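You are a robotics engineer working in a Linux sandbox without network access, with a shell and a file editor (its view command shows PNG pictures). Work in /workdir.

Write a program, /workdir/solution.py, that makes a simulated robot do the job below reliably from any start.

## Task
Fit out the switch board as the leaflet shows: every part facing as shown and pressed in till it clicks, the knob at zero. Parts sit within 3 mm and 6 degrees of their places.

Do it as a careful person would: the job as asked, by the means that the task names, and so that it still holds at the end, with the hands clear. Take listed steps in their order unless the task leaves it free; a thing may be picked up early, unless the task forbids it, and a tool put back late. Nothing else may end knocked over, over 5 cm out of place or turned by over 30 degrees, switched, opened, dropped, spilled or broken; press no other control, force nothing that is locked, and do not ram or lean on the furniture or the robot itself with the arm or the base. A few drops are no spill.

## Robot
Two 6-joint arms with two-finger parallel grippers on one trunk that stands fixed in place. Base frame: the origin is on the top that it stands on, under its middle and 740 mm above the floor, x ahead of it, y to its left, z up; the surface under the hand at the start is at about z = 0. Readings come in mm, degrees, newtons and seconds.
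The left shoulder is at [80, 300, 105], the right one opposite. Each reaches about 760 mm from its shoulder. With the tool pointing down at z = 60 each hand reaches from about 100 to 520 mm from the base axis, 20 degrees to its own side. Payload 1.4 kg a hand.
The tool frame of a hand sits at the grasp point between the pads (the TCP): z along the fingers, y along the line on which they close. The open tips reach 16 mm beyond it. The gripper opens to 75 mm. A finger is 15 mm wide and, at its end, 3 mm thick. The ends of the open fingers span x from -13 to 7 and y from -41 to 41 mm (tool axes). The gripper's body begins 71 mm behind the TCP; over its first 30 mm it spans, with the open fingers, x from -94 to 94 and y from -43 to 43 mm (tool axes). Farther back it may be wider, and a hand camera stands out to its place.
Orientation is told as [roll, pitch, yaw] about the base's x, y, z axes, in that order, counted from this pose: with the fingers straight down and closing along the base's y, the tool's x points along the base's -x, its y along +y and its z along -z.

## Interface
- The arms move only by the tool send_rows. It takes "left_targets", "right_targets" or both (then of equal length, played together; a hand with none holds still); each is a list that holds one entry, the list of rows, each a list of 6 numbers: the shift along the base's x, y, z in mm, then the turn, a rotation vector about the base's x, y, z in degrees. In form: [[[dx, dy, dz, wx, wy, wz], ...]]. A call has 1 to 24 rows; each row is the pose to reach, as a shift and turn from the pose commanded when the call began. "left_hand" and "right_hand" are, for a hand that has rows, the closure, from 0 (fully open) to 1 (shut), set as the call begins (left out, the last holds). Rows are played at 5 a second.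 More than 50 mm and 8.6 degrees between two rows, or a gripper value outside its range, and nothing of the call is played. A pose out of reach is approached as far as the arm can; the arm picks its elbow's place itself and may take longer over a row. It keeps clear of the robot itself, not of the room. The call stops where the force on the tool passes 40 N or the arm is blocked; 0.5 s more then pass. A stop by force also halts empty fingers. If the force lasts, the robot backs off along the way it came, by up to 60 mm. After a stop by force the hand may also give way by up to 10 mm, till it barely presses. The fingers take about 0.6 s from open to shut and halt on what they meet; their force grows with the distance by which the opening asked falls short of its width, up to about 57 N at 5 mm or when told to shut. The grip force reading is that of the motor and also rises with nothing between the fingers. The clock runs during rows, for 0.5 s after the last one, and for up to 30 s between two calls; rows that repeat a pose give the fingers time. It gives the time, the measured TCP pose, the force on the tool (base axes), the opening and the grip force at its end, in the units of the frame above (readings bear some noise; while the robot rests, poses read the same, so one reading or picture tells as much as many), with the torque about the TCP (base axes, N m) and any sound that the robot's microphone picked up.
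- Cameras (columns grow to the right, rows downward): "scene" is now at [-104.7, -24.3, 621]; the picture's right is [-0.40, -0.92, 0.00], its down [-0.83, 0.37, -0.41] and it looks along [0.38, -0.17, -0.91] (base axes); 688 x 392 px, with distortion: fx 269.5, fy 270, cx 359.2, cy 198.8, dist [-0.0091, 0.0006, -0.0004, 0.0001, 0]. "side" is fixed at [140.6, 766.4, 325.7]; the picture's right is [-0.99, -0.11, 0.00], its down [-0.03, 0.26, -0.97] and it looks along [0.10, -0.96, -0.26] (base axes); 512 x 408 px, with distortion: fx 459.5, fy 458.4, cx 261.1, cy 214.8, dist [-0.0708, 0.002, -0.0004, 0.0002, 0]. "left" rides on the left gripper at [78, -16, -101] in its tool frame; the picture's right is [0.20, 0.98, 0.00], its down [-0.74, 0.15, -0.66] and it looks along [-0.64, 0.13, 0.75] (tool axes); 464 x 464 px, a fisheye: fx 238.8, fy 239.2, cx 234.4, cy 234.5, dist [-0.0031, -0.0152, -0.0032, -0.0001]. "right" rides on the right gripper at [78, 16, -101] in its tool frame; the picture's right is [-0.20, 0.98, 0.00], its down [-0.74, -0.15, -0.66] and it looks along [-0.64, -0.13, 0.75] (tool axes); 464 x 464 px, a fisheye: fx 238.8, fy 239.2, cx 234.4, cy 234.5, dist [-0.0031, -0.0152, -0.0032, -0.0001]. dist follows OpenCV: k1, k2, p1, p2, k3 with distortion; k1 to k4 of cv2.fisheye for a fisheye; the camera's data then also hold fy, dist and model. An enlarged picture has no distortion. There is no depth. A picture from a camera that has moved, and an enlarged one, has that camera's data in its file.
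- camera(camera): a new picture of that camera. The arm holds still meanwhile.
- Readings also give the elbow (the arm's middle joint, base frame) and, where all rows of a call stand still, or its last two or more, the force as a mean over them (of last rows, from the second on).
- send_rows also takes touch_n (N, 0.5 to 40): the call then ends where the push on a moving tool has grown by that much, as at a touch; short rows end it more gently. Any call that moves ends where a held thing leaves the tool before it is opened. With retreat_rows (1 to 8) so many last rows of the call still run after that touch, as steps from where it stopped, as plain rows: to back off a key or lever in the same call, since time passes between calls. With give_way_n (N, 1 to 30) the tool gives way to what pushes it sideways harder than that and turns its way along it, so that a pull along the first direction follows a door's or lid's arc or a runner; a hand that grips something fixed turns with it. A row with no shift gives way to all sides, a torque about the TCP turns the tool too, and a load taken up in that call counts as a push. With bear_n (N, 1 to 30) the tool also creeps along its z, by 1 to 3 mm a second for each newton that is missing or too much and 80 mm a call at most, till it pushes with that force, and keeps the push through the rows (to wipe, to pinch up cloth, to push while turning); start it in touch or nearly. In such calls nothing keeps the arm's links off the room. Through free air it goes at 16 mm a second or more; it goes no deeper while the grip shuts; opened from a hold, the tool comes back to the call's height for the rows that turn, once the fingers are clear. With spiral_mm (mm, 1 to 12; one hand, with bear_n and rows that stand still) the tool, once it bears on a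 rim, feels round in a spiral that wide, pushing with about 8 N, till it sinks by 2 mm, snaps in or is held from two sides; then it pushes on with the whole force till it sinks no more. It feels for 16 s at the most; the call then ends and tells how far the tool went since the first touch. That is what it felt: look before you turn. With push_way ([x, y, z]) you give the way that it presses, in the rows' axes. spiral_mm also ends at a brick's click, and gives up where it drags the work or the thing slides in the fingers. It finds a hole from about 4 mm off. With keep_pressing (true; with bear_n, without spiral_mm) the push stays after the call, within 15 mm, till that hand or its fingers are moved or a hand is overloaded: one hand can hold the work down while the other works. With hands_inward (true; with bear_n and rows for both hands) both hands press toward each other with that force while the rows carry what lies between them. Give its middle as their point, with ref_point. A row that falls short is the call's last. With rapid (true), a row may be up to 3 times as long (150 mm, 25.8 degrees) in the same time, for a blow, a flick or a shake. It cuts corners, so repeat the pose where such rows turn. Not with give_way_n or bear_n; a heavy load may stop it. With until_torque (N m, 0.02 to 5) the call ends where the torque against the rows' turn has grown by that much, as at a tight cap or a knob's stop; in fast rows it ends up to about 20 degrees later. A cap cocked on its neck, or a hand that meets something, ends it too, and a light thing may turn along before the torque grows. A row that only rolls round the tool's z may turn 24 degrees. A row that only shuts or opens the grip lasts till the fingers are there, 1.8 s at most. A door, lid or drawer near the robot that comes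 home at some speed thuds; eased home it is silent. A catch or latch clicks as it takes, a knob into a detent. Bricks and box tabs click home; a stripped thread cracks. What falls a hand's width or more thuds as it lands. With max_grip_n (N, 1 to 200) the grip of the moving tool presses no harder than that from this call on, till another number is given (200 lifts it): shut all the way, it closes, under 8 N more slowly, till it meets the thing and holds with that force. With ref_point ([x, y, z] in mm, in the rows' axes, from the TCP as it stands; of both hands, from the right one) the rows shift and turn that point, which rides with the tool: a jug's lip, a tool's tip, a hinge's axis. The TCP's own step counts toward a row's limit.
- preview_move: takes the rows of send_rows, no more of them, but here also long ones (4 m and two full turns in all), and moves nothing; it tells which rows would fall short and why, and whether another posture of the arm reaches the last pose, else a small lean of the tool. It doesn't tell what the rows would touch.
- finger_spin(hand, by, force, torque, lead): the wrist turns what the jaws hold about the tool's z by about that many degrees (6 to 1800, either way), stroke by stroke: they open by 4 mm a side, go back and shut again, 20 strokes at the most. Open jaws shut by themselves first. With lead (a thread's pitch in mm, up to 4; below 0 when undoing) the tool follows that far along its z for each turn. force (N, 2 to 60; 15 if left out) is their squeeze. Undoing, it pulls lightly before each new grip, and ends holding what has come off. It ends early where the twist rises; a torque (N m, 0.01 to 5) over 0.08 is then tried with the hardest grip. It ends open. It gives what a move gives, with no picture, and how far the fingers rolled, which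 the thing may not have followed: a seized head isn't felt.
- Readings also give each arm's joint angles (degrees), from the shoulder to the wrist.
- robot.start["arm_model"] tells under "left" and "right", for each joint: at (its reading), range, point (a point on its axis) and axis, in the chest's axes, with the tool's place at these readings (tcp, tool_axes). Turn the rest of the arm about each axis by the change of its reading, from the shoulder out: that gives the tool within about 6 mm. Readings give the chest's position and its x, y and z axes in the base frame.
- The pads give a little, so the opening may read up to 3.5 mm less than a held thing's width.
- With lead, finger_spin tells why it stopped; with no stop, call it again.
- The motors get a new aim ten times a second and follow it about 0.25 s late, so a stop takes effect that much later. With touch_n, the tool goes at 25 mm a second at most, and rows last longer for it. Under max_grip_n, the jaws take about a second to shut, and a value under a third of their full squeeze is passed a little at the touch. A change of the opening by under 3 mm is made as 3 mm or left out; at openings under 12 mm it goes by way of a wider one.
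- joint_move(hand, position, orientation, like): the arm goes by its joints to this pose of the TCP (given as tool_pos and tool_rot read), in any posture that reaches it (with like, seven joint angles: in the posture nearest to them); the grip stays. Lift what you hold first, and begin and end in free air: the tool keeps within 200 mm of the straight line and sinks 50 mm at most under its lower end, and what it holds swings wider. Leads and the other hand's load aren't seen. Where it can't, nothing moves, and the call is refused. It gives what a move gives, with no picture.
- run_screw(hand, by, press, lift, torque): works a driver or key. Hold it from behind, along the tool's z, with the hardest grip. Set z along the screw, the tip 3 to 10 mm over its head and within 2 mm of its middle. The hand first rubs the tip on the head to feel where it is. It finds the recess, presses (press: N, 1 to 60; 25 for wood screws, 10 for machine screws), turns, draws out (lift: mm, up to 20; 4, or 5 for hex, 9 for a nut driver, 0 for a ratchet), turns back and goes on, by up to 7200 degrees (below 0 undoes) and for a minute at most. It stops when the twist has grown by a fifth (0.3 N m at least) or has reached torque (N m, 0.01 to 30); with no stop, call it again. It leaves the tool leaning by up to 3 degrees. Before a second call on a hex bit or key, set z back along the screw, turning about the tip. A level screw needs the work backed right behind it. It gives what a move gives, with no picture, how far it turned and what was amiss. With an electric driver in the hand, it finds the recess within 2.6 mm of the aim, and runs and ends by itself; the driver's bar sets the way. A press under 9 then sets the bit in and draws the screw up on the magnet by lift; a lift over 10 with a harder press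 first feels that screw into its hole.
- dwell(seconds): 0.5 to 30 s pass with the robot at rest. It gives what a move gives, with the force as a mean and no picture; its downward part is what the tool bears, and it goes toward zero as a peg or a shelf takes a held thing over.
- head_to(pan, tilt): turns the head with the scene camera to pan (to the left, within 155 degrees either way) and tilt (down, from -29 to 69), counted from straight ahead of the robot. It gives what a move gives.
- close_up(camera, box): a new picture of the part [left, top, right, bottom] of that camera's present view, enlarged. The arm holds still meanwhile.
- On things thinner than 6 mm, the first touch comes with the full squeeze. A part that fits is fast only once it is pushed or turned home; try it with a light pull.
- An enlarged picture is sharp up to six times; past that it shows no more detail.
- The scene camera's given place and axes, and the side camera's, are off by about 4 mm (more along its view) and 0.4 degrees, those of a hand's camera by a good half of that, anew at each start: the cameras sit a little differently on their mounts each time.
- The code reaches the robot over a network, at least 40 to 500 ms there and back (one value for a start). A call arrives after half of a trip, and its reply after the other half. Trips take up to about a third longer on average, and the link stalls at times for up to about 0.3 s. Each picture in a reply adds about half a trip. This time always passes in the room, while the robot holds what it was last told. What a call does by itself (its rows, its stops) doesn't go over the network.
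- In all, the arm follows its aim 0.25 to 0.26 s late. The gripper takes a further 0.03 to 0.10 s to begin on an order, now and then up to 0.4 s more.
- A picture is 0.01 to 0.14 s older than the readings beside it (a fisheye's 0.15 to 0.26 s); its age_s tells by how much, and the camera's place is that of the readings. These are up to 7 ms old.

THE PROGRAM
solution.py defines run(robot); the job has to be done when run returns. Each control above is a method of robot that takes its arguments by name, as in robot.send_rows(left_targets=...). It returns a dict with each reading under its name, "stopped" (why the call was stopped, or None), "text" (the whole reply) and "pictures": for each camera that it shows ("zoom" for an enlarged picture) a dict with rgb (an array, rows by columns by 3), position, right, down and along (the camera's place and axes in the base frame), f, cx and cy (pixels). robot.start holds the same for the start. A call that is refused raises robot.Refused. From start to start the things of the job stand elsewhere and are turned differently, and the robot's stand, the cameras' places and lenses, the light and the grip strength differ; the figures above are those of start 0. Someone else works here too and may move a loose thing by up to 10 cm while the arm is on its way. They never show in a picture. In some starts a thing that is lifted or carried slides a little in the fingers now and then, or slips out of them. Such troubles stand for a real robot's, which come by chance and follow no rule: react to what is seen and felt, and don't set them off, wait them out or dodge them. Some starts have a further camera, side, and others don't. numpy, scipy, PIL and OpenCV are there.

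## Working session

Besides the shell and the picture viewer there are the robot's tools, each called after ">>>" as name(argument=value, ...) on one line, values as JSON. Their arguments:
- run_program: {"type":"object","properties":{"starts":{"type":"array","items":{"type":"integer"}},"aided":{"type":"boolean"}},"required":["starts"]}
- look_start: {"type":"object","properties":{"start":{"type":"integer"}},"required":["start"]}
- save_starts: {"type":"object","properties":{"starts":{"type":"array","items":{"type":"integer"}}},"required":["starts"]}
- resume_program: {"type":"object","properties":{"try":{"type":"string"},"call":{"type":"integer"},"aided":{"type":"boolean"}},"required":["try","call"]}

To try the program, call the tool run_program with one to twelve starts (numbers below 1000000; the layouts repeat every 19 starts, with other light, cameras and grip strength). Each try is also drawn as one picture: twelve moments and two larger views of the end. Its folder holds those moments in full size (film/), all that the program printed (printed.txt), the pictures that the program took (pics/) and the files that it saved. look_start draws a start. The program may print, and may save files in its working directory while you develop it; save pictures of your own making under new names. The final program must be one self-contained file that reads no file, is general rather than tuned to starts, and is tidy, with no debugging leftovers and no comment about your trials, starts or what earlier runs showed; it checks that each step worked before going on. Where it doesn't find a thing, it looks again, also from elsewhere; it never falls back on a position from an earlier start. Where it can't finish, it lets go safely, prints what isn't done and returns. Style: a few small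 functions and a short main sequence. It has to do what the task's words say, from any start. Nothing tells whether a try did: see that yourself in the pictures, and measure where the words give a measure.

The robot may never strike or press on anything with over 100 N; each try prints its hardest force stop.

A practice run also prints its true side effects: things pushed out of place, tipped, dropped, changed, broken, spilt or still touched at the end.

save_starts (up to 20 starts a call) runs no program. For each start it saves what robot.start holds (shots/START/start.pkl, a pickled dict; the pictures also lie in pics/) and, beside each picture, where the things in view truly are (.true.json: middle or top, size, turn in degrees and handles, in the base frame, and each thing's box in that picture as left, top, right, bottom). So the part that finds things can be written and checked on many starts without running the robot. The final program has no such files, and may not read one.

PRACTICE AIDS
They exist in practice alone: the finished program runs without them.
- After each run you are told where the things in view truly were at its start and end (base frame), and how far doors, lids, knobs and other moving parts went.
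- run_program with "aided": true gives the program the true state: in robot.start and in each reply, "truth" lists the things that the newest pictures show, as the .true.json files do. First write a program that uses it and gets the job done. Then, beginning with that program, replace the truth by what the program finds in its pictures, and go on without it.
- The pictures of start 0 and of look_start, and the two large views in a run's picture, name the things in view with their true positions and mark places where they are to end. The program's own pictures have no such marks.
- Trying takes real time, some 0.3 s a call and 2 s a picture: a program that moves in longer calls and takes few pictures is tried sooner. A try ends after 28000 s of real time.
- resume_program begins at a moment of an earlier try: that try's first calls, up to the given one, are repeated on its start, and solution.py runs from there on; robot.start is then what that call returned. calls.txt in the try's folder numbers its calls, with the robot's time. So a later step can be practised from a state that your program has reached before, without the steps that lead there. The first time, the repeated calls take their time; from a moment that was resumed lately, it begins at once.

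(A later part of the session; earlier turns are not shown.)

```bash
cd /workdir && cat src/10_geom.py src/20_models.py src/30_fit.py
```

```text
"""Fits out a modular switch board with two arms, guided by the head camera and the hand cameras."""
from collections import Counter, namedtuple
from contextlib import suppress
from functools import lru_cache
from itertools import chain, islice, product

import cv2
import numpy as np
from scipy.spatial import ConvexHull
from scipy.spatial.transform import Rotation


# ---------------------------------------------------------------- poses

def pose(xyz=(0, 0, 0), yaw=0.0, pitch=0.0, roll=0.0):
    T = np.eye(4)
    T[:3, :3] = Rotation.from_euler("xyz", [roll, pitch, yaw], degrees=True).as_matrix()
    T[:3, 3] = xyz
    return T


def shift(x=0.0, y=0.0, z=0.0):
    return pose((x, y, z))


def inv(T):
    return np.linalg.inv(T)


def carry(T, points):
    return np.asarray(points, float) @ T[:3, :3].T + T[:3, 3]


def moved(T, step):
    """T shifted (mm) and turned about its own origin (degrees), both along the outer frame's axes."""
    U = T.copy()
    U[:3, 3] += step[:3]
    U[:3, :3] = Rotation.from_rotvec(step[3:], degrees=True).as_matrix() @ T[:3, :3]
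    return U


def step_to(T, U):
    """The step for which moved(T, step) is U."""
    return np.r_[U[:3, 3] - T[:3, 3], Rotation.from_matrix(U[:3, :3] @ T[:3, :3].T).as_rotvec(degrees=True)]


def parts_of(step, mm, degrees):
    """Into how many parts a step is to be cut so that none is longer than this."""
    return int(max(norm(step[:3]) / mm, norm(step[3:]) / degrees)) + 1


def yaw_of(T):
    return np.degrees(np.arctan2(T[1, 0], T[0, 0]))


def folded(angle, period):
    return (angle + period / 2) % period - period / 2


def lean_of(T):
    return np.degrees(np.arccos(np.clip(T[2, 2], -1, 1)))


def unit(v):
    return v / np.maximum(np.linalg.norm(v, axis=-1, keepdims=True), 1e-9)


def norm(v):
    return float(np.linalg.norm(v))


# ---------------------------------------------------------------- shapes
# A thing's frame: x along the rows, y toward the board's upper edge, z out of its face, origin under its foot.
# A tint is the direction in RGB in which a piece differs from what surrounds it; ANY is any contrast.

LIGHT, DARK, ANY = (0.4, 0.5, 0.77), (-0.58, -0.58, -0.58), (0, 0, 0)
REDDER, YELLOWER, GREENER = (0.85, -0.35, -0.4), (0.65, 0.5, -0.57), (-0.6, -0.3, -0.74)
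BLUER, DARK_BLUE = (0.1, 0.5, 0.86), (-0.85, -0.5, 0)


def oblong(w, l, x=0.0, y=0.0):
    return np.array([[-w, -l], [w, -l], [w, l], [-w, l]]) / 2 + [x, y]


def disc(d, x=0.0, y=0.0, n=24):
    a = np.arange(n) * 2 * np.pi / n
    return np.c_[np.cos(a), np.sin(a)] * d / 2 + [x, y]


def stack(*layers):
    """The corners of a convex body, given as (outline, height) layers."""
    return np.vstack([np.c_[outline, np.full(len(outline), z)] for outline, z in layers])


def block(outline, z0, z1, bevel=0.0):
    inner = outline - bevel * (np.sign(outline - outline.mean(0)) if len(outline) == 4 else unit(outline - outline.mean(0)))
    return stack((outline, z0), (outline, z1 - bevel), (inner, z1))


def ball(width, height, n):
    latitudes = np.linspace(-np.pi / 2, np.pi / 2, 2 * n + 1)
    return stack(*[(disc(width * np.cos(a), n=4 * n), height / 2 * np.sin(a)) for a in latitudes])


def rounded(corners, tool):
    """Corners swept by a disc or a ball."""
    return (corners[:, None] + tool).reshape(-1, corners.shape[1])


class Shape:
    """Convex bodies and flat marks, kept as half spaces that hide things and as rows for points along their edges.

    A row holds the point, the edge's direction, the normals of its two faces, a point inside, and the tint."""

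    def __init__(self, spacing=1.5):
        self.spacing, self.rows, self.bodies = spacing, [], []

    def _edge(self, a, b, n1, n2, inside, tint):
        length = norm(b - a)
        n = max(1, int(length / self.spacing))
        if length > 0.7:
            self.rows += [np.r_[a + (b - a) * (i + 0.5) / n, (b - a) / length, n1, n2, inside, tint] for i in range(n)]

    def body(self, corners, tint=None):
        hull = ConvexHull(corners)
        self.bodies.append((np.unique(hull.equations.round(5), axis=0), corners))
        for i, j in ([] if tint is None else np.argwhere(hull.neighbors > np.arange(len(hull.neighbors))[:, None])):
            n1, n2 = hull.equations[i, :3], hull.equations[hull.neighbors[i, j], :3]
            if n1 @ n2 < 0.9999:
                self._edge(*corners[np.delete(hull.simplices[i], j)], n1, n2, corners.mean(0), tint)
        return self

    def mark(self, outline, z, tint, T=np.eye(4)):
        corners = carry(T, stack((outline, z)))
        for a, b in zip(corners, np.roll(corners, 1, 0)):
            self._edge(a, b, T[:3, 2], -T[:3, 2], corners.mean(0), tint)
        return self

    def done(self):
        """Drops the edges along which two bodies join."""
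        rows = np.array(self.rows).reshape(-1, 6, 3)
        for a, b in ((2, 3), (3, 2)):
            for planes, _ in self.bodies:
                probes = rows[:, 0] + 0.3 * rows[:, a] - 0.1 * rows[:, b]
                is_mark = np.sum(rows[:, a] * rows[:, b], 1) < -0.999
                rows = rows[is_mark | np.any(probes @ planes[:, :3].T + planes[:, 3] > 0, 1)]
        self.rows = rows
        return self

    @property
    def height(self):
        return max(corners[:, 2].max() for _, corners in self.bodies)

    @property
    def radius(self):
        return np.linalg.norm(self.rows[:, 0, :2], axis=1).max()

    @property
    def half_size(self):
        return np.abs(self.rows[:, 0, :2]).max(0)

    def joined(self, other, T):
        """This shape with another fixed to it at pose T."""
        both, rows = Shape(), other.rows @ T[:3, :3].T
        rows[:, [0, 4]] += T[:3, 3]
        rows[:, 5] = other.rows[:, 5]
        both.rows = np.concatenate([self.rows, rows])
        both.bodies = self.bodies + [(planes @ inv(T), carry(T, corners)) for planes, corners in other.bodies]
        return both


PITCH, ROW, BOX_TOP, FACE = 22.5, 34.0, 38.0, 33.0


def box_shape():
    box = Shape(2.5).body(block(oblong(200, 150), 35.1, BOX_TOP), DARK).body(block(oblong(203, 153), 0, 35))
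    box.mark(oblong(200, 150), 35.1, DARK).mark(oblong(60.3, 11.5, 0, 65.95), BOX_TOP, YELLOWER)
    for row, columns in ((1, (-2.5, -1.5, -0.5, 0.5, 2)), (-1, (-2.5, -1.5, -0.5, 1, 2.5))):
        for column in columns:
            box.mark(oblong(20.55 + PITCH * (column % 1 == 0), 40.9, column * PITCH, row * ROW), BOX_TOP, ANY)
    return box


def module_shape(tint, wide=False):
    body, plate = (41.8, 44.25) if wide else (19.35, 21.7)
    shape = Shape().body(stack((oblong(body - 3.15, 37), 0), (oblong(body, 40.15), 3.3), (oblong(body, 40.15), 24.65)), ANY)
    return shape.body(block(oblong(plate, 44.25), 24.65, FACE, 0.05), tint)


def rocker_shape(tint, mark_tint):
    T = pose((0, 0, 36.05), roll=5.6)
    shape = module_shape(tint).body(carry(T, block(oblong(18.5, 38.55), -5, 0, 0.3)), tint)
    return shape.mark(oblong(12.45, 4.5, 0, 14.3), 0.1, mark_tint, T)


def socket_shape():
    socket = module_shape(LIGHT, wide=True)
    for hole in (disc(8.05, 0, 11), disc(6.25, -9.5, -11), disc(6.25, 9.5, -11)):
        socket.mark(hole, FACE, DARK)
    return socket


def regulator_shape():
    regulator = module_shape(BLUER, wide=True).mark(oblong(12.15, 4.05, -13.75, 19.35), FACE, REDDER)
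    return regulator.body(block(disc(7, n=12), FACE, 43, 0.5), DARK)


def cover_shape():
    cover = Shape(2.5).body(block(oblong(220, 21.35), 0, 7.4), ANY)
    for way in (-1, 1):
        for bar in [oblong(220, 27.9, 0, way * 71.25)] + [oblong(41.5, 46.65, way * 89.25, y) for y in (ROW, -ROW)]:
            cover.body(block(bar, 0, 7.4), ANY)
    return cover


def pin(d, length, x=0.0, y=0.0, point=0.05, n=12):
    return stack((disc(d - 2 * point, x, y, n), 0), (disc(d, x, y, n), 0.65), (disc(d, x, y, n), length))


def lamp_shape():
    lamp = Shape().body(rounded(block(oblong(31.85, 33.7), 17.85, 29.25), ball(8.15, 8.15, 3)), ANY)
    lamp.body(ball(32.2, 29.4, 6) + [0, 0, 36.3], LIGHT).mark(disc(31.9, n=32), 33.3, LIGHT)
    for d, x, y in ((7, 0, 11), (4.65, -9.5, -11), (4.65, 9.5, -11)):
        lamp.body(pin(d, 13.8, x, y), ANY)
    return lamp


def knob_shape():
    knob = Shape().body(block(disc(26.7), 0, 5.6), ANY).body(block(disc(26.85), 5.6, 17, 1.45), ANY)
    return knob.mark(oblong(3.15, 11, 0, 6.75), 17, LIGHT)


def tray_shape():
    """Only a tray's rim is kept, since it hides nothing."""
    tray = Shape(4).body(stack(*[(rounded(oblong(223, 233), disc(d, n=16)), z) for d, z in ((19, 0), (23, 17))]), DARK_BLUE)
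    tray.bodies = []
    return tray


def finger_shape(side):
    """One finger in the tool's axes, with its pad at y = 0."""
    sections = [(16, -4, 5.7, 0.3, 2.7), (14.5, -7.7, 5.9, 0.3, 3.3), (-11, -29.4, 5.8, 1, 7.9),
                (-28, -45.5, 6.1, 2.4, 14.6), (-52, -95, 8, 2, 25), (-62, -95, 8, 2, 25)]
    layers = [(np.array([[back, inner], [front, inner], [front, outer], [back, outer]]) * [1, side], z)
              for z, back, front, inner, outer in sections]
    finger = Shape(1.0).body(stack(*layers[:3]), DARK).body(stack(*layers[2:4]), DARK)
    finger.body(stack(*layers[3:5])).body(stack(*layers[4:]))
    finger.rows = [row for row in finger.rows if abs(row[5]) > 0.1 or row[2] > 15]
    return finger


SHAPES = {kind: shape.done() for kind, shape in dict(
    box=box_shape(), tray=tray_shape(), cover=cover_shape(), socket=socket_shape(), regulator=regulator_shape(),
    switch=rocker_shape(LIGHT, (0, -0.7, -0.7)), geyser=rocker_shape(REDDER, (0, 0.7, 0.7)),
    pilot=module_shape(LIGHT).body(block(oblong(13.45, 23.35), FACE, 36.3, 0.5), GREENER),
    fuse=module_shape(YELLOWER).mark(disc(9.65), FACE, DARK), lamp=lamp_shape(), knob=knob_shape(),
    carrier=Shape().body(block(disc(16.9), 14, 30, 0.9), ANY).body(pin(8, 14, point=0.75, n=16), ANY),
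    finger=finger_shape(1), thumb=finger_shape(-1), palm=Shape().body(block(oblong(112, 90, -39), -140, -60))).items()}


class Thing:
    def __init__(self, kind, T, own=None):
        self.kind, self.T, self.own, self.match, self.seen = kind, T, own, 0.0, 0

    def placed(self, T):
        return Thing(self.kind, T, self.own)

    @property
    def shape(self):
        return self.own or SHAPES[self.kind]

    def gap(self, points):
        """How far the nearest of these points lies outside this thing, seen from above."""
        return np.linalg.norm(np.maximum(np.abs(carry(inv(self.T), points)[..., :2]) - self.shape.half_size, 0), axis=-1).min()


# ---------------------------------------------------------------- pictures and edge fitting

class View:
    """A picture with its camera; T is the camera's pose in the world and is refined by fit().

    riders are the things that move with the camera, in its own axes."""

    def __init__(self, picture):
        self.data, self.rgb = picture, np.asarray(picture["rgb"])
        self.smooth = cv2.GaussianBlur(self.rgb.astype(np.float32), (0, 0), 0.7)
        self.T = np.eye(4)
        self.T[:3, :3] = Rotation.from_matrix(np.array([picture[k] for k in ("right", "down", "along")]).T).as_matrix()
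        self.T[:3, 3] = picture["position"]
        self.fisheye = picture.get("model") == "fisheye"
        self.riders = []

    def project(self, points):
        d, (x, y, z) = self.data, np.moveaxis(carry(inv(self.T), points), -1, 0)
        if self.fisheye:
            r = np.hypot(x, y) + 1e-9
            a = np.minimum(np.arctan2(r, z), 1.35)
            scale = a * np.polyval(list(d["dist"])[::-1] + [1], a * a) / r
            x, y = x * scale, y * scale
        else:
            k1, k2, p1, p2, _ = d.get("dist", np.zeros(5))
            x, y = x / np.maximum(z, 1), y / np.maximum(z, 1)
            r2 = np.minimum(x * x + y * y, 4)
            scale = 1 + k1 * r2 + k2 * r2 * r2
            x, y = x * scale + 2 * p1 * x * y + p2 * (r2 + 2 * x * x), y * scale + 2 * p2 * x * y + p1 * (r2 + 2 * y * y)
        return np.stack([d["cx"] + d["f"] * x, d["cy"] + d.get("fy", d["f"]) * y], -1)

    def holds(self, uv, margin=4):
        h, w = self.rgb.shape[:2]
        ok = (uv[..., 0] > margin) & (uv[..., 0] < w - margin) & (uv[..., 1] > margin) & (uv[..., 1] < h - margin)
        return ok & (np.linalg.norm(uv - [self.data["cx"], self.data["cy"]], axis=-1) < 0.52 * w if self.fisheye else True)

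    def colours(self, uv, image=None):
        flat = uv.reshape(len(uv), -1, 2).astype(np.float32)
        found = cv2.remap(self.smooth if image is None else image, flat, None, cv2.INTER_LINEAR, borderMode=cv2.BORDER_REPLICATE)
        return found.reshape(uv.shape[:-1] + (-1,))


def hidden(points, eye, things, margin=-0.15):
    """Which points lie behind a body of one of the things, seen from eye."""
    out = np.zeros(len(points), bool)
    for thing in things:
        p, e = carry(inv(thing.T), points), carry(inv(thing.T), eye)
        rays = unit(p - e)
        for planes, corners in thing.shape.bodies:
            centre = corners.mean(0)
            radius = np.linalg.norm(corners - centre, axis=1).max()
            near = np.flatnonzero(~out & (np.linalg.norm(np.cross(rays, centre - e), axis=1) < radius + 2))
            height, slope = p[near] @ planes[:, :3].T + planes[:, 3] - margin, (e - p[near]) @ planes[:, :3].T
            t = -height / np.where(np.abs(slope) < 1e-9, 1e-9, slope)
            enter, leave = np.where(slope < 0, t, 0).max(1, initial=0), np.where(slope >= 0, t, 1).min(1, initial=1)
            out[near] = enter < leave
    return out


def outline(view, thing, others):
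    """The rows of a thing's shape that lie on a visible outline."""
    rows, eye = thing.shape.rows, carry(inv(thing.T), view.T[:3, 3])
    ray = eye - rows[:, 0]
    rows = rows[(np.sum(ray * rows[:, 2], 1) > 0) != (np.sum(ray * rows[:, 3], 1) > 0)]
    rows = rows[view.holds(view.project(carry(thing.T, rows[:, 0])))]
    rows = rows[~hidden(carry(inv(view.T) @ thing.T, rows[:, 0]), np.zeros(3), view.riders, 1.0)]
    return rows[~hidden(carry(thing.T, rows[:, 0]), view.T[:3, 3], [thing] + [o for o in others if o is not thing])]


def trace(view, T, rows):
    """World points, their pixels, the inward normals there, and pixels along the normal per mm of world shift."""
    points = carry(T, rows[:, 0])
    uv = view.project(points)
    slopes = np.stack([view.project(points + 0.1 * axis) - uv for axis in np.eye(3)], -1) * 10
    along = unit(np.einsum("nij,nj->ni", slopes, rows[:, 1] @ T[:3, :3].T))
    normal = along[:, ::-1] * [1, -1]
    normal *= np.where(np.einsum("ni,nij,nj->n", normal, slopes, carry(T, rows[:, 4]) - points) < 0, -1, 1)[:, None]
    return points, uv, normal, np.einsum("ni,nij->nj", normal, slopes)


def contrast(change, tint):
    """How much a colour change across an edge looks like that edge."""
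    signed = np.sum(change * tint, -1)
    return np.where(np.any(tint != 0, -1), np.maximum(signed, 0), 0.8 * np.linalg.norm(change, axis=-1))


def find_edges(view, uv, normal, tint, reach):
    """For each point, the offset along its normal to the likeliest edge within reach, and that edge's weight."""
    s = np.arange(-reach - 1.5, reach + 1.6, 0.5)
    line = uv[:, None] + s[None, :, None] * normal[:, None]
    along = (normal[:, ::-1] * [1, -1])[:, None]
    profile = sum(view.colours(line + k * along) for k in (-1.3, 0, 1.3)) / 3
    strength = contrast(profile[:, 4:] - profile[:, :-4], tint[:, None])
    relative = strength / (profile[:, 2:-2].mean(-1) + 25)
    peak = (strength[:, 1:-1] >= strength[:, :-2]) & (strength[:, 1:-1] > strength[:, 2:])
    worth = peak * relative[:, 1:-1] ** 2 / (relative[:, 1:-1] ** 2 + 0.12 ** 2)
    best, n = np.argmax(worth * np.exp(-0.5 * (s[3:-3] / (0.7 * reach)) ** 2), 1), np.arange(len(uv))
    a, b, c = strength[n, best], strength[n, best + 1], strength[n, best + 2]
    return s[3:-3][best] + 0.25 * np.clip((a - c) / np.minimum(a - 2 * b + c, -1e-6), -1, 1), worth[n, best]


def fit(view, slack, free, others=(), reaches=(5, 4, 3, 2, 1.5, 1.5), anchors=None):
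    """Refines the camera's pose and those of the free things so that their outlines lie on the picture's edges.

    slack is how far the camera may be off and free maps each thing to its own: 6 numbers in mm and degrees."""
    things = list(free)
    everything = things + [o for o in others if o not in free]
    start = [(anchors or {}).get(t, t.T).copy() for t in [view] + things]
    prior = 1 / np.concatenate([slack] + [free[t] for t in things]) ** 2
    for turn, reach in enumerate(reaches):
        if turn % 2 == 0:
            rows = [outline(view, t, everything) for t in things]
        blocks, found = [], []
        for k, t in enumerate(things):
            t.seen, t.match = len(rows[k]), 0.0
            if t.seen:
                points, uv, normal, slope = trace(view, t.T, rows[k])
                offset, weight = find_edges(view, uv, normal, rows[k][:, 5], reach)
                J = np.zeros((len(uv), len(prior)))
                J[:, :6] = -np.c_[slope, np.radians(np.cross(points - view.T[:3, 3], slope))]
                J[:, 6 * k + 6:6 * k + 12] = np.c_[slope, np.radians(np.cross(points - t.T[:3, 3], slope))]
                blocks.append(J)
                found.append(np.c_[offset, weight])
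                t.match = float(np.mean(weight * np.exp(-0.5 * (offset / 1.0) ** 2)))
        if not blocks:
            return
        J, (offset, weight) = np.vstack(blocks), np.vstack(found).T
        back = np.concatenate([step_to(now, was) for now, was in zip([view.T] + [t.T for t in things], start)])
        step = np.zeros(len(prior))
        for scale in np.array([0.8, 0.5, 0.35, 0.3]) * reach:
            w = weight / (1 + ((offset - J @ step) / scale) ** 2) ** 2 / (0.4 * reach) ** 2
            step = np.linalg.solve(J.T @ (J * w[:, None]) + np.diag(prior), J.T @ (w * offset) + prior * back)
        view.T = moved(view.T, step[:6])
        for k, t in enumerate(things):
            t.T = moved(t.T, step[6 * k + 6:6 * k + 12])


def total_match(things):
    return sum(t.match * t.seen for t in things) / max(sum(t.seen for t in things), 1)


def likely_steps(view, things, others, slack):
    """The steps of the camera, within slack, that bring the things' outlines best onto edges, patch by patch."""
    parts = [(t, outline(view, t, others)) for t in things]
    parts = [(*trace(view, t.T, rows)[:3], rows[:, 5], np.full(len(rows), k)) for k, (t, rows) in enumerate(parts) if len(rows)]
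    if not parts:
        return []
    points, uv, normal, tint, owner = (np.concatenate(p)[::1 + sum(map(len, p)) // 700] for p in zip(*parts))
    patch = np.unique(np.c_[owner, uv // 70], axis=0, return_inverse=True)[1].ravel()
    member = (patch == np.arange(patch.max() + 1)[:, None]).astype(np.float32)
    centres = member @ points / member.sum(1)[:, None]
    nudged = [carry(view.T @ inv(moved(view.T, 0.1 * axis)), centres) for axis in np.eye(6)]
    slopes = np.stack([view.project(p) - view.project(centres) for p in nudged], -1) * 10
    pace = np.clip(2.5 * np.median(np.linalg.norm(slopes * slack, axis=2)) / 18, 1.0, 4.0)
    soft = np.log(cv2.GaussianBlur(view.smooth, (0, 0), 0.6 * pace) + 25)
    spots = uv[:, None] + pace * np.stack(np.meshgrid(*[np.arange(-18, 19)] * 2), -1).reshape(1, -1, 2)
    inner, outer = (view.colours(spots + way * pace * normal[:, None], soft) for way in (1, -1))
    strength = contrast(inner - outer, tint[:, None])
    maps = (member @ (strength / (strength + 0.25))).reshape(-1, 37, 37) / member.sum(1)[:, None, None]
    maps = (maps - maps.mean((1, 2), keepdims=True)).clip(0) ** 2 * member.sum(1)[:, None, None] / len(uv)
    rng = np.random.default_rng(0)
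    swarms = rng.normal(size=(4, 2000, 6)) * np.array([0.5, 1, 1, 1.3])[:, None, None]
    for blur in (2.0, 1.5, 1.0, 0.7, 0.5, 0.5):
        table = np.pad([cv2.GaussianBlur(m, (0, 0), blur) for m in maps], [(0, 0), (1, 1), (1, 1)])
        u, v = np.rint(np.einsum("pij,snj->isnp", slopes * slack / pace, swarms) + 19).astype(int).clip(0, 38)
        score = np.log(table[np.arange(len(maps)), v, u].sum(-1) + 1e-9) - 0.02 * np.sum(swarms ** 2, -1)
        best = np.take_along_axis(swarms, np.argsort(-score)[:, :30, None], 1)
        a, b, c = (best[:, rng.integers(30, size=1000)] for _ in range(3))
        swarms = np.concatenate([best, a + 0.5 * (b - c) + 0.05 * blur * rng.normal(size=a.shape)], 1)
    return best[:, 0] * slack


FIXED = np.full(6, 1e-3)


def locate_camera(view, things, others, slack):
    """Finds the camera's pose from things whose places are known; returns how well they match."""
    start, best, tried = view.T.copy(), (-1.0, view.T.copy()), []
    for step in [np.zeros(6), *likely_steps(view, things, others, slack)]:
        if all(np.abs((step - other) / slack).max() > 0.3 for other in tried):
            tried.append(step)
            view.T = moved(start, step)
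            fit(view, slack, {t: FIXED for t in things}, others, (5, 4, 3, 2), {view: start})
            best = max(best, (total_match(things), view.T.copy()), key=lambda b: b[0])
    view.T = best[1]
    return best[0]


def locate_thing(view, thing, others, slack):
    """Finds a thing near its supposed place, by the step of the camera that would make it match."""
    camera = view.T
    locate_camera(view, [thing], others, slack)
    thing.T, view.T = camera @ inv(view.T) @ thing.T, camera
```

```bash
cd /workdir && cat src/35_find.py src/40_kin.py src/50_hand.py src/60_job.py
```

```text
# ---------------------------------------------------------------- finding things by their colours

PAINTS = dict(table=(180, 165, 137), blue=(57, 76, 93), white=(232, 235, 235), sky=(181, 210, 230), red=(208, 72, 69),
              orange=(190, 98, 80), pink=(190, 122, 118), yellow=(216, 197, 91), green=(58, 173, 87), purple=(126, 91, 161),
              black=(56, 58, 61), hole=(90, 90, 88), tan=(197, 175, 121))

# The height of a thing's face above its foot, and the patches of paint on that face, each painted over those before.
FACES = dict(
    box=(38, [("black", oblong(200, 150)), (None, oblong(140, 116)), ("yellow", oblong(56, 8, 0, 66))]),
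    board=(46, [("tan", oblong(220, 170)), (None, oblong(140, 116)),
                ("white", oblong(86, 36, -22, 34)), ("red", oblong(16, 36, -11, -34))]),
    tray=(12, [("blue", oblong(246, 256)), (None, oblong(218, 228))]),
    cover=(8, [("tan", oblong(220, 170)), ("blue", oblong(134, 44, 0, 34)), ("blue", oblong(134, 44, 0, -34))]),
    switch=(37.4, [("white", oblong(20, 42)), ("orange", oblong(10, 2, 0, 14.2))]),
    geyser=(37.4, [("red", oblong(20, 42)), ("white", oblong(10, 2, 0, 14.2))]),
    pilot=(35, [("white", oblong(20, 42)), ("green", oblong(12, 22))]),
    fuse=(33, [("yellow", oblong(20, 42)), (None, disc(10))]),
    socket=(33, [("white", oblong(43, 43)), ("hole", disc(5, 0, 11)),
                 ("hole", disc(3.5, -9.5, -11)), ("hole", disc(3.5, 9.5, -11))]),
    regulator=(33, [("sky", oblong(43, 43)), (None, disc(16)), ("pink", oblong(10, 2, -13.8, 19.3))]),
    lamp=(35, [("purple", oblong(39, 41)), (None, disc(36)), ("white", disc(16))]),
    carrier=(29, [("black", disc(15))]),
    knob=(17, [("black", disc(25)), ("white", oblong(1, 9, 0, 7))]))
FEET = dict(box=0, tray=0, cover=24, carrier=6, lamp=6)
FURNISHINGS, IN_HOLDERS = ["box", "tray", "tray"], ("carrier", "lamp")
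PERIODS = dict(tray=180, pilot=180, fuse=180, cover=180, lamp=90, carrier=90)
LEVEL = np.array([6, 6, 0.05, 0.02, 0.02, 5])


def likeness(rgb, paint, tolerance=1.0):
    """How much colours look like a paint, from 0 to 1; shade counts for less than hue."""
    wanted = np.log(np.add(PAINTS[paint], 10))
    off = np.log(rgb + 10) - wanted
    shade = off.mean(-1)
    hue = np.linalg.norm(off - shade[..., None], axis=-1) / (0.08 + 0.2 * norm(wanted - wanted.mean()))
    return np.exp(-0.5 * (hue ** 2 + (shade / 0.4) ** 2) / tolerance ** 2).astype(np.float32)


def from_above(view, z, pace):
    """The points of the level z that a view shows, and their colours as they would be in a standard light."""
    points = np.stack(np.broadcast_arrays(np.arange(0, 800, pace), np.arange(-750, 750, pace)[:, None], z), -1)
    uv = view.project(points)
    shown = view.holds(uv) & (carry(inv(view.T), points)[..., 2] > 20)
    part = np.ix_(shown.any(1), shown.any(0))
    rgb = view.colours(uv[part]) * shown[part][..., None]
    for tolerance, share in ((2.5, 45), (0.8, 70), (0.7, 70)):
        bare = rgb[::3, ::3][likeness(rgb[::3, ::3], "table", tolerance) > 0.6]
        rgb *= PAINTS["table"] / np.percentile(bare, share, axis=0) if len(bare) else 1
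    return points[part], rgb


def masks(patches, T, size, pace):
    """The paint of each patch, with the cells that it covers in a grid when the face lies at pose T."""
    labels = np.zeros(size, np.uint8)
    for k, (_, outline) in enumerate(patches):
        cv2.fillConvexPoly(labels, np.rint(carry(T, stack((outline, 0)))[:, :2] * 16 / pace).astype(np.int32), k + 1, shift=4)
    return [(paint, labels == k + 1) for k, (paint, _) in enumerate(patches) if paint]


def sightings(view, model, face, count):
    """Things like the model, at its height, that a view shows; each comes with how well its edges and paints agree."""
    (height, patches), foot = FACES[face], model.T[2, 3]
    paint, rim = patches[0]
    radius = np.linalg.norm(rim, axis=1).max()
    pace = max(1.5, radius / 40)
    points, rgb = from_above(view, foot + height, pace)
    maps = {p: likeness(rgb, p, 1.1 if p == paint else 1.6) for p, _ in patches if p}
    halo = [(paint, rim + 6 * pace * unit(rim)), (None, rim + 2 * pace * unit(rim))]
    n, yaws, scores = int(radius / pace) + 7, range(0, PERIODS.get(face, 360), 10 if pace < 2 else 4), []
    for yaw in yaws:
        around, body, *marks = [cv2.filter2D(maps[p], -1, np.float32(cells) / cells.sum(), borderType=cv2.BORDER_CONSTANT)
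                                for p, cells in masks(halo + patches, pose((n * pace, n * pace, 0), yaw), (2 * n + 1,) * 2, pace)]
        scores.append((body - around) * (0.1 + np.mean(marks, 0) if marks else 1))
    best, turn = np.max(scores, 0), np.argmax(scores, 0)
    for _ in range(count):
        cell = np.unravel_index(best.argmax(), best.shape)
        if best[cell] < 0.02:
            return
        best[np.linalg.norm(points - points[cell], axis=-1) < 0.7 * radius] = -1
        for crosswise in (0, 90) if face == "tray" else (0,):
            thing = model.placed(pose((*points[cell][:2], foot), yaws[turn[cell]] + crosswise))
            fit(view, FIXED, {thing: LEVEL}, reaches=(7, 6, 5, 4, 3, 2, 1.5, 1.5))
            painted = [np.percentile(likeness(rgb[cells], p, 1.6), 65) if cells.any() else 0
                       for p, cells in masks(patches, shift(*-points[0, 0]) @ thing.T, rgb.shape[:2], pace)]
            shown = view.holds(view.project(carry(thing.T, thing.shape.rows[:, 0]))).mean()
            yield thing.match * min(painted) * shown ** 2, thing


def select(seen, wanted):
    """The best of the sightings that can all be true, as many of each kind as are wanted.

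    A tray is nearly square; of its two likely turns, the one nearer to the board's is taken."""
    def clash(a, b):
        if {a.kind, b.kind} == {"tray", "box"}:
            return abs(folded(yaw_of(a.T) - yaw_of(b.T), 180)) > 48
        overlap = any(p.gap(q.T[:3, 3]) < 0.8 * q.shape.half_size.min() for p, q in ((a, b), (b, a)))
        return overlap and (a.kind == "tray") == (b.kind == "tray")
    found = []
    for score, thing, _ in sorted(seen, key=lambda s: (s[1].kind != "box", s[1].kind != "tray", -s[0])):
        upheld = thing.kind not in IN_HOLDERS or tray_under(thing, found)
        if score > (0.3 if thing.kind == "tray" else 0.42) and upheld and not any(clash(thing, other) for other in found):
            found += [thing] * (sum(other.kind == thing.kind for other in found) < wanted.count(thing.kind))
    return found


def tray_under(thing, things):
    return next((t for t in things if t.kind == "tray" and t.gap(thing.T[:3, 3]) == 0), None)


def upright(thing, things, up, eye):
    """A part's pose on what it stands on; of the turns that look alike, the one nearest to up is taken."""
    tray, yaw, period = tray_under(thing, things), yaw_of(thing.T), PERIODS.get(thing.kind, 360)
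    if thing.kind == "carrier":
        yaw = yaw_of(tray.T)
    foot = thing.T[:3, 3]
    if not tray:
        foot = foot - (foot - eye) * foot[2] / (foot - eye)[2]
    return pose(foot, up + folded(yaw - up, period))


# ---------------------------------------------------------------- kinematics

DOWN = np.diag([-1.0, 1, -1, 1])
JOINTS = [0, 1, 3, 4, 5, 6]
LEVER = np.array([1, 1, 1, 3.5, 3.5, 3.5])
ELBOW, LEAST_BEND = 2, 23.0


class Chain:
    """An arm's six joints, in degrees. The elbow is kept bent, since a stretched arm doesn't follow its aim."""

    def __init__(self, model, chest):
        self.q0, self.range = np.array(model["at"])[JOINTS], np.array(model["range"])[JOINTS]
        self.range[ELBOW, 0] = LEAST_BEND
        self.points, self.axes = np.array(model["point"])[JOINTS] + chest, unit(np.array(model["axis"])[JOINTS])
        self.tool = shift(*np.add(model["tcp"], chest))
        self.tool[:3, :3] = Rotation.from_matrix(np.array(model["tool_axes"]).T).as_matrix()

    def forward(self, q, slopes=False):
        """The tool's pose, and on request its step for a degree of each joint."""
        T, axes, points = np.eye(4), [], []
        turns = Rotation.from_rotvec(self.axes * (q - self.q0)[:, None], degrees=True).as_matrix()
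        for R, axis, point in zip(turns, self.axes, self.points):
            axes.append(T[:3, :3] @ axis)
            points.append(carry(T, point))
            T = T @ np.r_[np.c_[R, point - R @ point], [[0, 0, 0, 1]]]
        T = T @ self.tool
        return (T, np.c_[np.radians(np.cross(axes, T[:3, 3] - points)), axes].T) if slopes else T

    def inverse(self, target, q=None, margin=3.0):
        """The joint angles nearest to a tool pose, and by how much they miss it."""
        q, (low, high) = self.q0 if q is None else q, (self.range + [margin, -margin]).T
        for _ in range(40):
            T, J = self.forward(q, True)
            miss, J, free = step_to(T, target) * LEVER, J * LEVER[:, None], np.ones(6, bool)
            for _ in range(3):
                step = np.linalg.solve((J * free).T @ (J * free) + 0.01 * np.eye(6), (J * free).T @ miss)
                free &= np.where(step < 0, q > low, q < high)
            was, q = q, np.clip(q + step * min(1, 25 / max(np.abs(step).max(), 1e-9)), low, high)
            if np.abs(q - was).max() < 0.003:
                break
        return q, norm(miss)


def read_pose(reply, side):
    roll, pitch, yaw = reply[side + "_tool_rot"]
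    return pose(reply[side + "_tool_pos"], yaw, pitch, roll) @ DOWN


# ---------------------------------------------------------------- hands

CRUISE = 108.0
STIFFNESS = np.radians([85, 85, 85, 5.7, 5.7, 5.7]) * 1000


def slack(mm, degrees):
    return np.array([mm] * 3 + [degrees] * 3, float)


def at_height(T, z):
    return shift(z=z - T[2, 3]) @ T


class Mishap(Exception):
    """A step that didn't work."""


class Lost(Mishap):
    """A thing isn't where it was last seen."""


class Hand:
    """An arm with its gripper and camera. Poses are true ones; sightings tell how the readings differ from them.

    A joint trails its aim by bias + drag when it moves up and by bias - drag when it moves down."""

    def __init__(self, robot, side):
        self.robot, self.side = robot, side
        self.chain = Chain(robot.start["arm_model"][side], robot.start["chest position"])
        self.bias, self.drag = np.array([0, -0.3, 0.23, -0.2, -0.12, 0.1]), np.array([0.43, 1.3, 1.05, 0.95, 1.0, 0.9])
        self.reading, self.sightings, self.weights, self.travelled = read_pose(robot.start, side), [], [], 0.0
        self.held, self.grip, self.grasped, self.clicks, self.parked = None, None, 0.0, 0, False
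        self.note(robot.start)
        self.aim = self.q
        self.lens = View(robot.start["pictures"][side])
        self.lens.T = nominal = inv(self.reading) @ self.lens.T
        fingers = self.parts()[:2]
        locate_camera(self.lens, fingers, fingers, slack(2, 0.2))
        fit(self.lens, slack(2, 0.2), {t: FIXED for t in fingers}, anchors={self.lens: nominal})

    def parts(self):
        return [Thing("finger", shift(y=self.width / 2)), Thing("thumb", shift(y=-self.width / 2)), Thing("palm", np.eye(4))]

    def note(self, reply):
        was, self.reading = self.reading, read_pose(reply, self.side)
        self.travelled += norm(step_to(was, self.reading) * LEVER)
        self.q = self.chain.inverse(self.reading, np.array(reply[self.side + "_joint angles"])[JOINTS], 0)[0]
        self.width, self.force = reply[self.side + "_width"], np.array(reply[self.side + "_wrist_force"])
        self.clicks += any(word in reply.get("text", "") for word in ("snap", "click"))

    def _traits(self, reading):
        q = self.chain.inverse(reading, self.q)[0]
        return q, self.chain.forward(q, True)[1], self.travelled

    @staticmethod
    def _covariance(a, b):
        near = np.exp(-0.5 * np.sum(((a[0] - b[0]) / [50, 35, 35, 35, 40, 90]) ** 2))
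        recent = np.exp(-abs(a[2] - b[2]) / 150 - 0.5 * np.sum(((a[0] - b[0]) / 25) ** 2))
        return a[1] @ b[1].T + np.diag(slack(16, 1) * (1 + 0.5 * near + 0.08 * recent))

    def sighted(self, T):
        """Notes the present true pose. Of past sightings the latest are kept, and one for each posture."""
        here = self._traits(self.reading)
        older = [s for s in self.sightings[:-4] if all(np.abs(s[0][0] - later[0][0]).max() > 6 for later in self.sightings[-4:])]
        past = self.sightings = older[-30:] + self.sightings[-4:] + [(here, step_to(self.reading, T))]
        K = np.block([[self._covariance(a, b) for b, _ in past] for a, _ in past])
        noise = np.diag(np.tile(slack(0.02, 0.002), len(past)))
        self.weights = np.linalg.solve(K + noise, np.concatenate([e for _, e in past])).reshape(-1, 6)

    def error(self, reading):
        """The step from a read pose to the true one, by a Gaussian process over the sightings."""
        here = self._traits(reading)
        return sum((self._covariance(here, b) @ w for (b, _), w in zip(self.sightings, self.weights)), np.zeros(6))

    @property
    def T(self):
        return moved(self.reading, self.error(self.reading))

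    def as_read(self, T):
        """What the readings will say when the tool is at a pose."""
        reading = T
        for _ in range(3):
            reading = moved(reading, step_to(moved(reading, self.error(reading)), T))
        return reading

    def send(self, aims, width=None, **options):
        """Plays joint aims; False if the robot stopped short."""
        rows, last, self.parked = [], self.aim, False
        for aim in np.clip(aims, self.chain.range[:, 0] + 1, self.chain.range[:, 1] - 1):
            n = parts_of(step_to(self.chain.forward(last), self.chain.forward(aim)), 44, 7.5)
            rows += [last + (aim - last) * (i + 1) / n for i in range(n)]
            last = aim
        if width is not None:
            options[self.side + "_hand"] = float(np.clip(1 - width / 75, 0, 1))
        for i in range(0, len(rows), 24):
            origin = self.chain.forward(self.aim)
            options[self.side + "_targets"] = [[step_to(origin, self.chain.forward(q)).round(3).tolist() for q in rows[i:i + 24]]]
            reply = self.robot.send_rows(**options)
            self.note(reply)
            self.aim = rows[i:i + 24][-1]
            short = reply["stopped"] or "out of reach" in reply["text"]
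            if short or "bear_n" in options:
                self.relax()
            if self.held and self.width < self.grasped - 5:
                self.held.T, lost, self.held = self.T @ self.grip, self.held, None
                raise Lost(f"the {lost.kind} slipped out of the fingers")
            if short:
                return False
        return True

    def relax(self):
        """Sets the robot's aim to where the arm is, which ends any push and makes the aim known again."""
        self.aim = self.q
        roll, pitch, yaw = Rotation.from_matrix((self.reading @ DOWN)[:3, :3]).as_euler("xyz", degrees=True)
        with suppress(self.robot.Refused):
            self.note(self.robot.joint_move(hand=self.side, position=self.reading[:3, 3].tolist(), orientation=[roll, pitch, yaw],
                                            like=np.insert(self.q, 2, 0).tolist()))

    def follow(self, joints, width=None):
        """Leads the joints through these angles, aiming past each by what its friction holds back."""
        joints = np.array([self.q, *joints])
        way = np.sign(np.gradient(joints, axis=0)) * (np.ptp(joints, axis=0) > 0.2)
        aims = joints + self.bias + way * self.drag
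        if not self.send([*aims, aims[-1]], width):
            raise Mishap(f"the {self.side} arm was stopped on its way")

    def move(self, *targets, pace=40.0, width=None):
        """Moves the tool along straight lines, pace mm at a time."""
        joints, start = [self.q], self.reading
        for target in map(self.as_read, targets):
            step = step_to(start, target)
            n = parts_of(step, pace, 7)
            for i in range(n):
                joints.append(self.chain.inverse(moved(start, step * (i + 1) / n), joints[-1])[0])
            start = target
        self.follow(joints[1:], width)

    def rise(self):
        if self.T[2, 3] < CRUISE - 8:
            self.move(at_height(self.T, CRUISE), pace=15)

    def travel(self, T, width=None):
        """Goes up, and then by the joints to above a pose."""
        self.rise()
        if self.T[2, 3] < CRUISE - 25:
            raise Mishap(f"the {self.side} hand doesn't come up")
        start, end = self.q, self.chain.inverse(self.as_read(at_height(T, max(CRUISE, T[2, 3]))))[0]
        floor = min(self.reading[2, 3], self.chain.forward(end)[2, 3])
        joints = np.linspace(start, end, int(np.abs((end - start) / [6, 6, 6, 8, 8, 9]).max()) + 2)[1:]
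        poses = [at_height(U, max(floor, U[2, 3])) for U in map(self.chain.forward, joints)]
        self.follow([self.chain.inverse(U, q)[0] for U, q in zip(poses, joints)], width)

    def park(self):
        if not self.parked:
            way = 1 if self.side == "left" else -1
            self.travel(pose((210, 490 * way, 170), 20 * way) @ DOWN)
            self.parked = True

    def reaches(self, T, bend=0):
        """Whether the tool gets to a pose and to above it, with room for a run-up and the elbow bent by that much."""
        q, miss = self.chain.inverse(self.as_read(T), margin=6)
        if miss < 0.5:
            q, miss = self.chain.inverse(self.as_read(shift(z=45) @ T), q, margin=5)
        return miss < 0.5 and q[ELBOW] > bend

    def stays_clear(self, poses):
        """Whether the robot lets the tool go to each of these poses in turn, and a little way round them."""
        path, q = [], self.aim
        for T in map(self.as_read, poses):
            was, q = q, self.chain.inverse(at_height(T, CRUISE))[0]
            path += [self.chain.forward(between) for between in np.linspace(was, q, 6)[1:]]
            path += [shift(x, y, 8) @ T for x, y in ((12, 0), (0, 12), (-12, 0), (0, -12))] + [self.chain.forward(q)]
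        rows = [step_to(self.chain.forward(self.aim), T).round(2).tolist() for T in path]
        return "would meet" not in self.robot.preview_move(**{self.side + "_targets": [rows]})["text"]

    def settle(self, T):
        """Comes to a pose with a short run-up of every joint, from above and in the sense in which the tool sinks."""
        q, miss = self.chain.inverse(self.as_read(T), self.q)
        if miss > 6:
            raise Mishap(f"the {self.side} hand doesn't reach that far")
        sinking = np.linalg.solve(self.chain.forward(q, True)[1], [0, 0, -1, 0, 0, 0])
        way = np.r_[1, np.sign(sinking[1:4]), 1, 1]
        aim = q + self.bias + way * self.drag
        run_up = way * (2 * self.drag + np.r_[1, np.clip(np.abs(sinking[1:4]) * 12, 1, 2.5), 1.3, 1.3])
        if not self.send([aim - k * run_up for k in (1, 1, 1, 0.6, 0.4, 0.2, 0, 0)]):
            raise Mishap(f"the {self.side} arm was stopped on its way")
        short = np.clip(q - self.q, -1, 1)
        self.bias, self.drag = self.bias + 0.35 * short, self.drag + 0.15 * way * short

    def push(self, T, point, newtons):
        """Aims so that this point of the tool, stopped at pose T, bears straight down with about that force."""
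        q = self.chain.inverse(self.as_read(T), self.q)[0]
        force = np.array([0, 0, -newtons])
        J = self.chain.forward(q, True)[1]
        give = (np.degrees(J[:3].T @ force) + J[3:].T @ np.cross(T[:3, :3] @ point, force)) / STIFFNESS
        aim = q + self.bias + give + np.clip(give, -self.drag, self.drag)
        return self.send([self.aim + (aim - self.aim) * k for k in (0.25, 0.5, 0.75, 1, 1, 1)])

    def jaws(self, width):
        self.send([self.aim] * 4, width)

    def picture(self, centre=None, half=80):
        """A view through the hand's camera, enlarged about a point of the tool if one is given; posed in the tool's axes."""
        if centre is None:
            view = View(self.robot.camera(camera=self.side)["pictures"][self.side])
        else:
            u, v = self.lens.project(centre)
            view = View(self.robot.close_up(camera=self.side, box=[u - half, v - half, u + half, v + half])["pictures"]["zoom"])
        view.T = self.lens.T
        riders = self.parts() + ([Thing(self.held.kind, self.grip)] if self.held else [])
        view.riders = [Thing(t.kind, inv(view.T) @ t.T) for t in riders]
        return view


# ---------------------------------------------------------------- seeing with a hand

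ON_THE_TABLE = np.array([1.0, 1.0, 0.2, 0.1, 0.1, 1.5])
PAD, TIP = np.array([-2.5, 0, 10]), np.array([2.0, 0, 16])
ROUND = ("carrier", "knob")


def relocate(view, thing, others):
    """Moves a thing to where it matches clearly better, nearer to the camera or farther from it, if there is such a place."""
    guess = thing.placed(thing.T)
    if thing.match < 0.55:
        locate_thing(view, guess, others, np.array([6, 6, 0.1, 0.02, 0.02, 0.02]))
    fit(view, FIXED, {guess: LEVEL + [0, 0, 3, 0, 0, 0]}, others)
    if guess.match > max(0.5, thing.match + 0.08):
        thing.T, thing.match = guess.T, guess.match


def look(hand, things, target=None):
    """Finds the hand's true pose, and refines those of the things that show well, from a picture."""
    view, things = hand.picture(), [t for t in things if t is not hand.held]
    view.T = guess = hand.T @ view.T
    room = slack(5, 2) if hand.sightings else slack(8, 3)
    match = locate_camera(view, things, things, room)
    before = [t.T for t in things]
    level = {t: pose((*t.T[:2, 3], 0), yaw_of(t.T)) for t in things if t.kind == "box"}
    fit(view, room, {t: ON_THE_TABLE for t in things}, anchors={view: guess, **level})
    for thing, T in zip(things, before):
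        thing.T = thing.T if thing.match > (0.35 if thing is target else 0.55) else T
    if target:
        relocate(view, target, [t for t in things if t is not target])
    if match > 0.3:
        hand.sighted(view.T @ inv(hand.lens.T))
    return view


def squared(kind, grip):
    """A held part's pose in the tool as flat pads leave it: midway between them and square to them."""
    across = grip[1, :3] * [1, 1, 0] if kind in ROUND else np.round(grip[1, :3])
    square = moved(grip, np.r_[0, 0, 0, np.degrees(np.cross(grip[:3, :3] @ unit(across), [0, 1, 0]))])
    square[1, 3] = 0
    return square


def examine(hand, things):
    """Finds from a close view how the held part sits in the fingers, and refines the hand's pose."""
    view = hand.picture(None if hand.held.kind == "cover" else np.array([0, 0, 18]))
    things = [t for t in things if t is not hand.held]
    around = [t.placed(inv(hand.T) @ t.T) for t in things]
    view.riders, guesses = view.riders[:-1], []
    for swing in (0, 10, -10, 20, -20):
        part = Thing(hand.held.kind, shift(*PAD) @ pose(pitch=swing) @ shift(*-PAD) @ hand.grip)
        locate_thing(view, part, around, slack(3, 1))
        fit(view, FIXED, {part: np.array([4, 0.7, 4, 1, 5, 1])}, around, (6, 5, 4, 3, 2, 2), {part: squared(part.kind, part.T)})
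        guesses.append(part)
        if part.match > 0.55:
            break
    part = max(guesses, key=lambda t: t.match)
    hand.grip = part.T
    view.riders[3:] = [Thing(part.kind, inv(view.T) @ part.T)]
    view.T = hand.T @ view.T
    fit(view, slack(0.5, 0.2), {t: FIXED for t in things}, reaches=(4, 3, 2, 2))
    hand.sighted(view.T @ inv(hand.lens.T))
    return view, part


def tool_at(T, point, turn, tilt):
    """The tool's pose with a point of its own at the origin of T, leaning by tilt toward its camera."""
    return T @ pose((0, 0, 0), turn, -tilt) @ DOWN @ shift(*-point)
```

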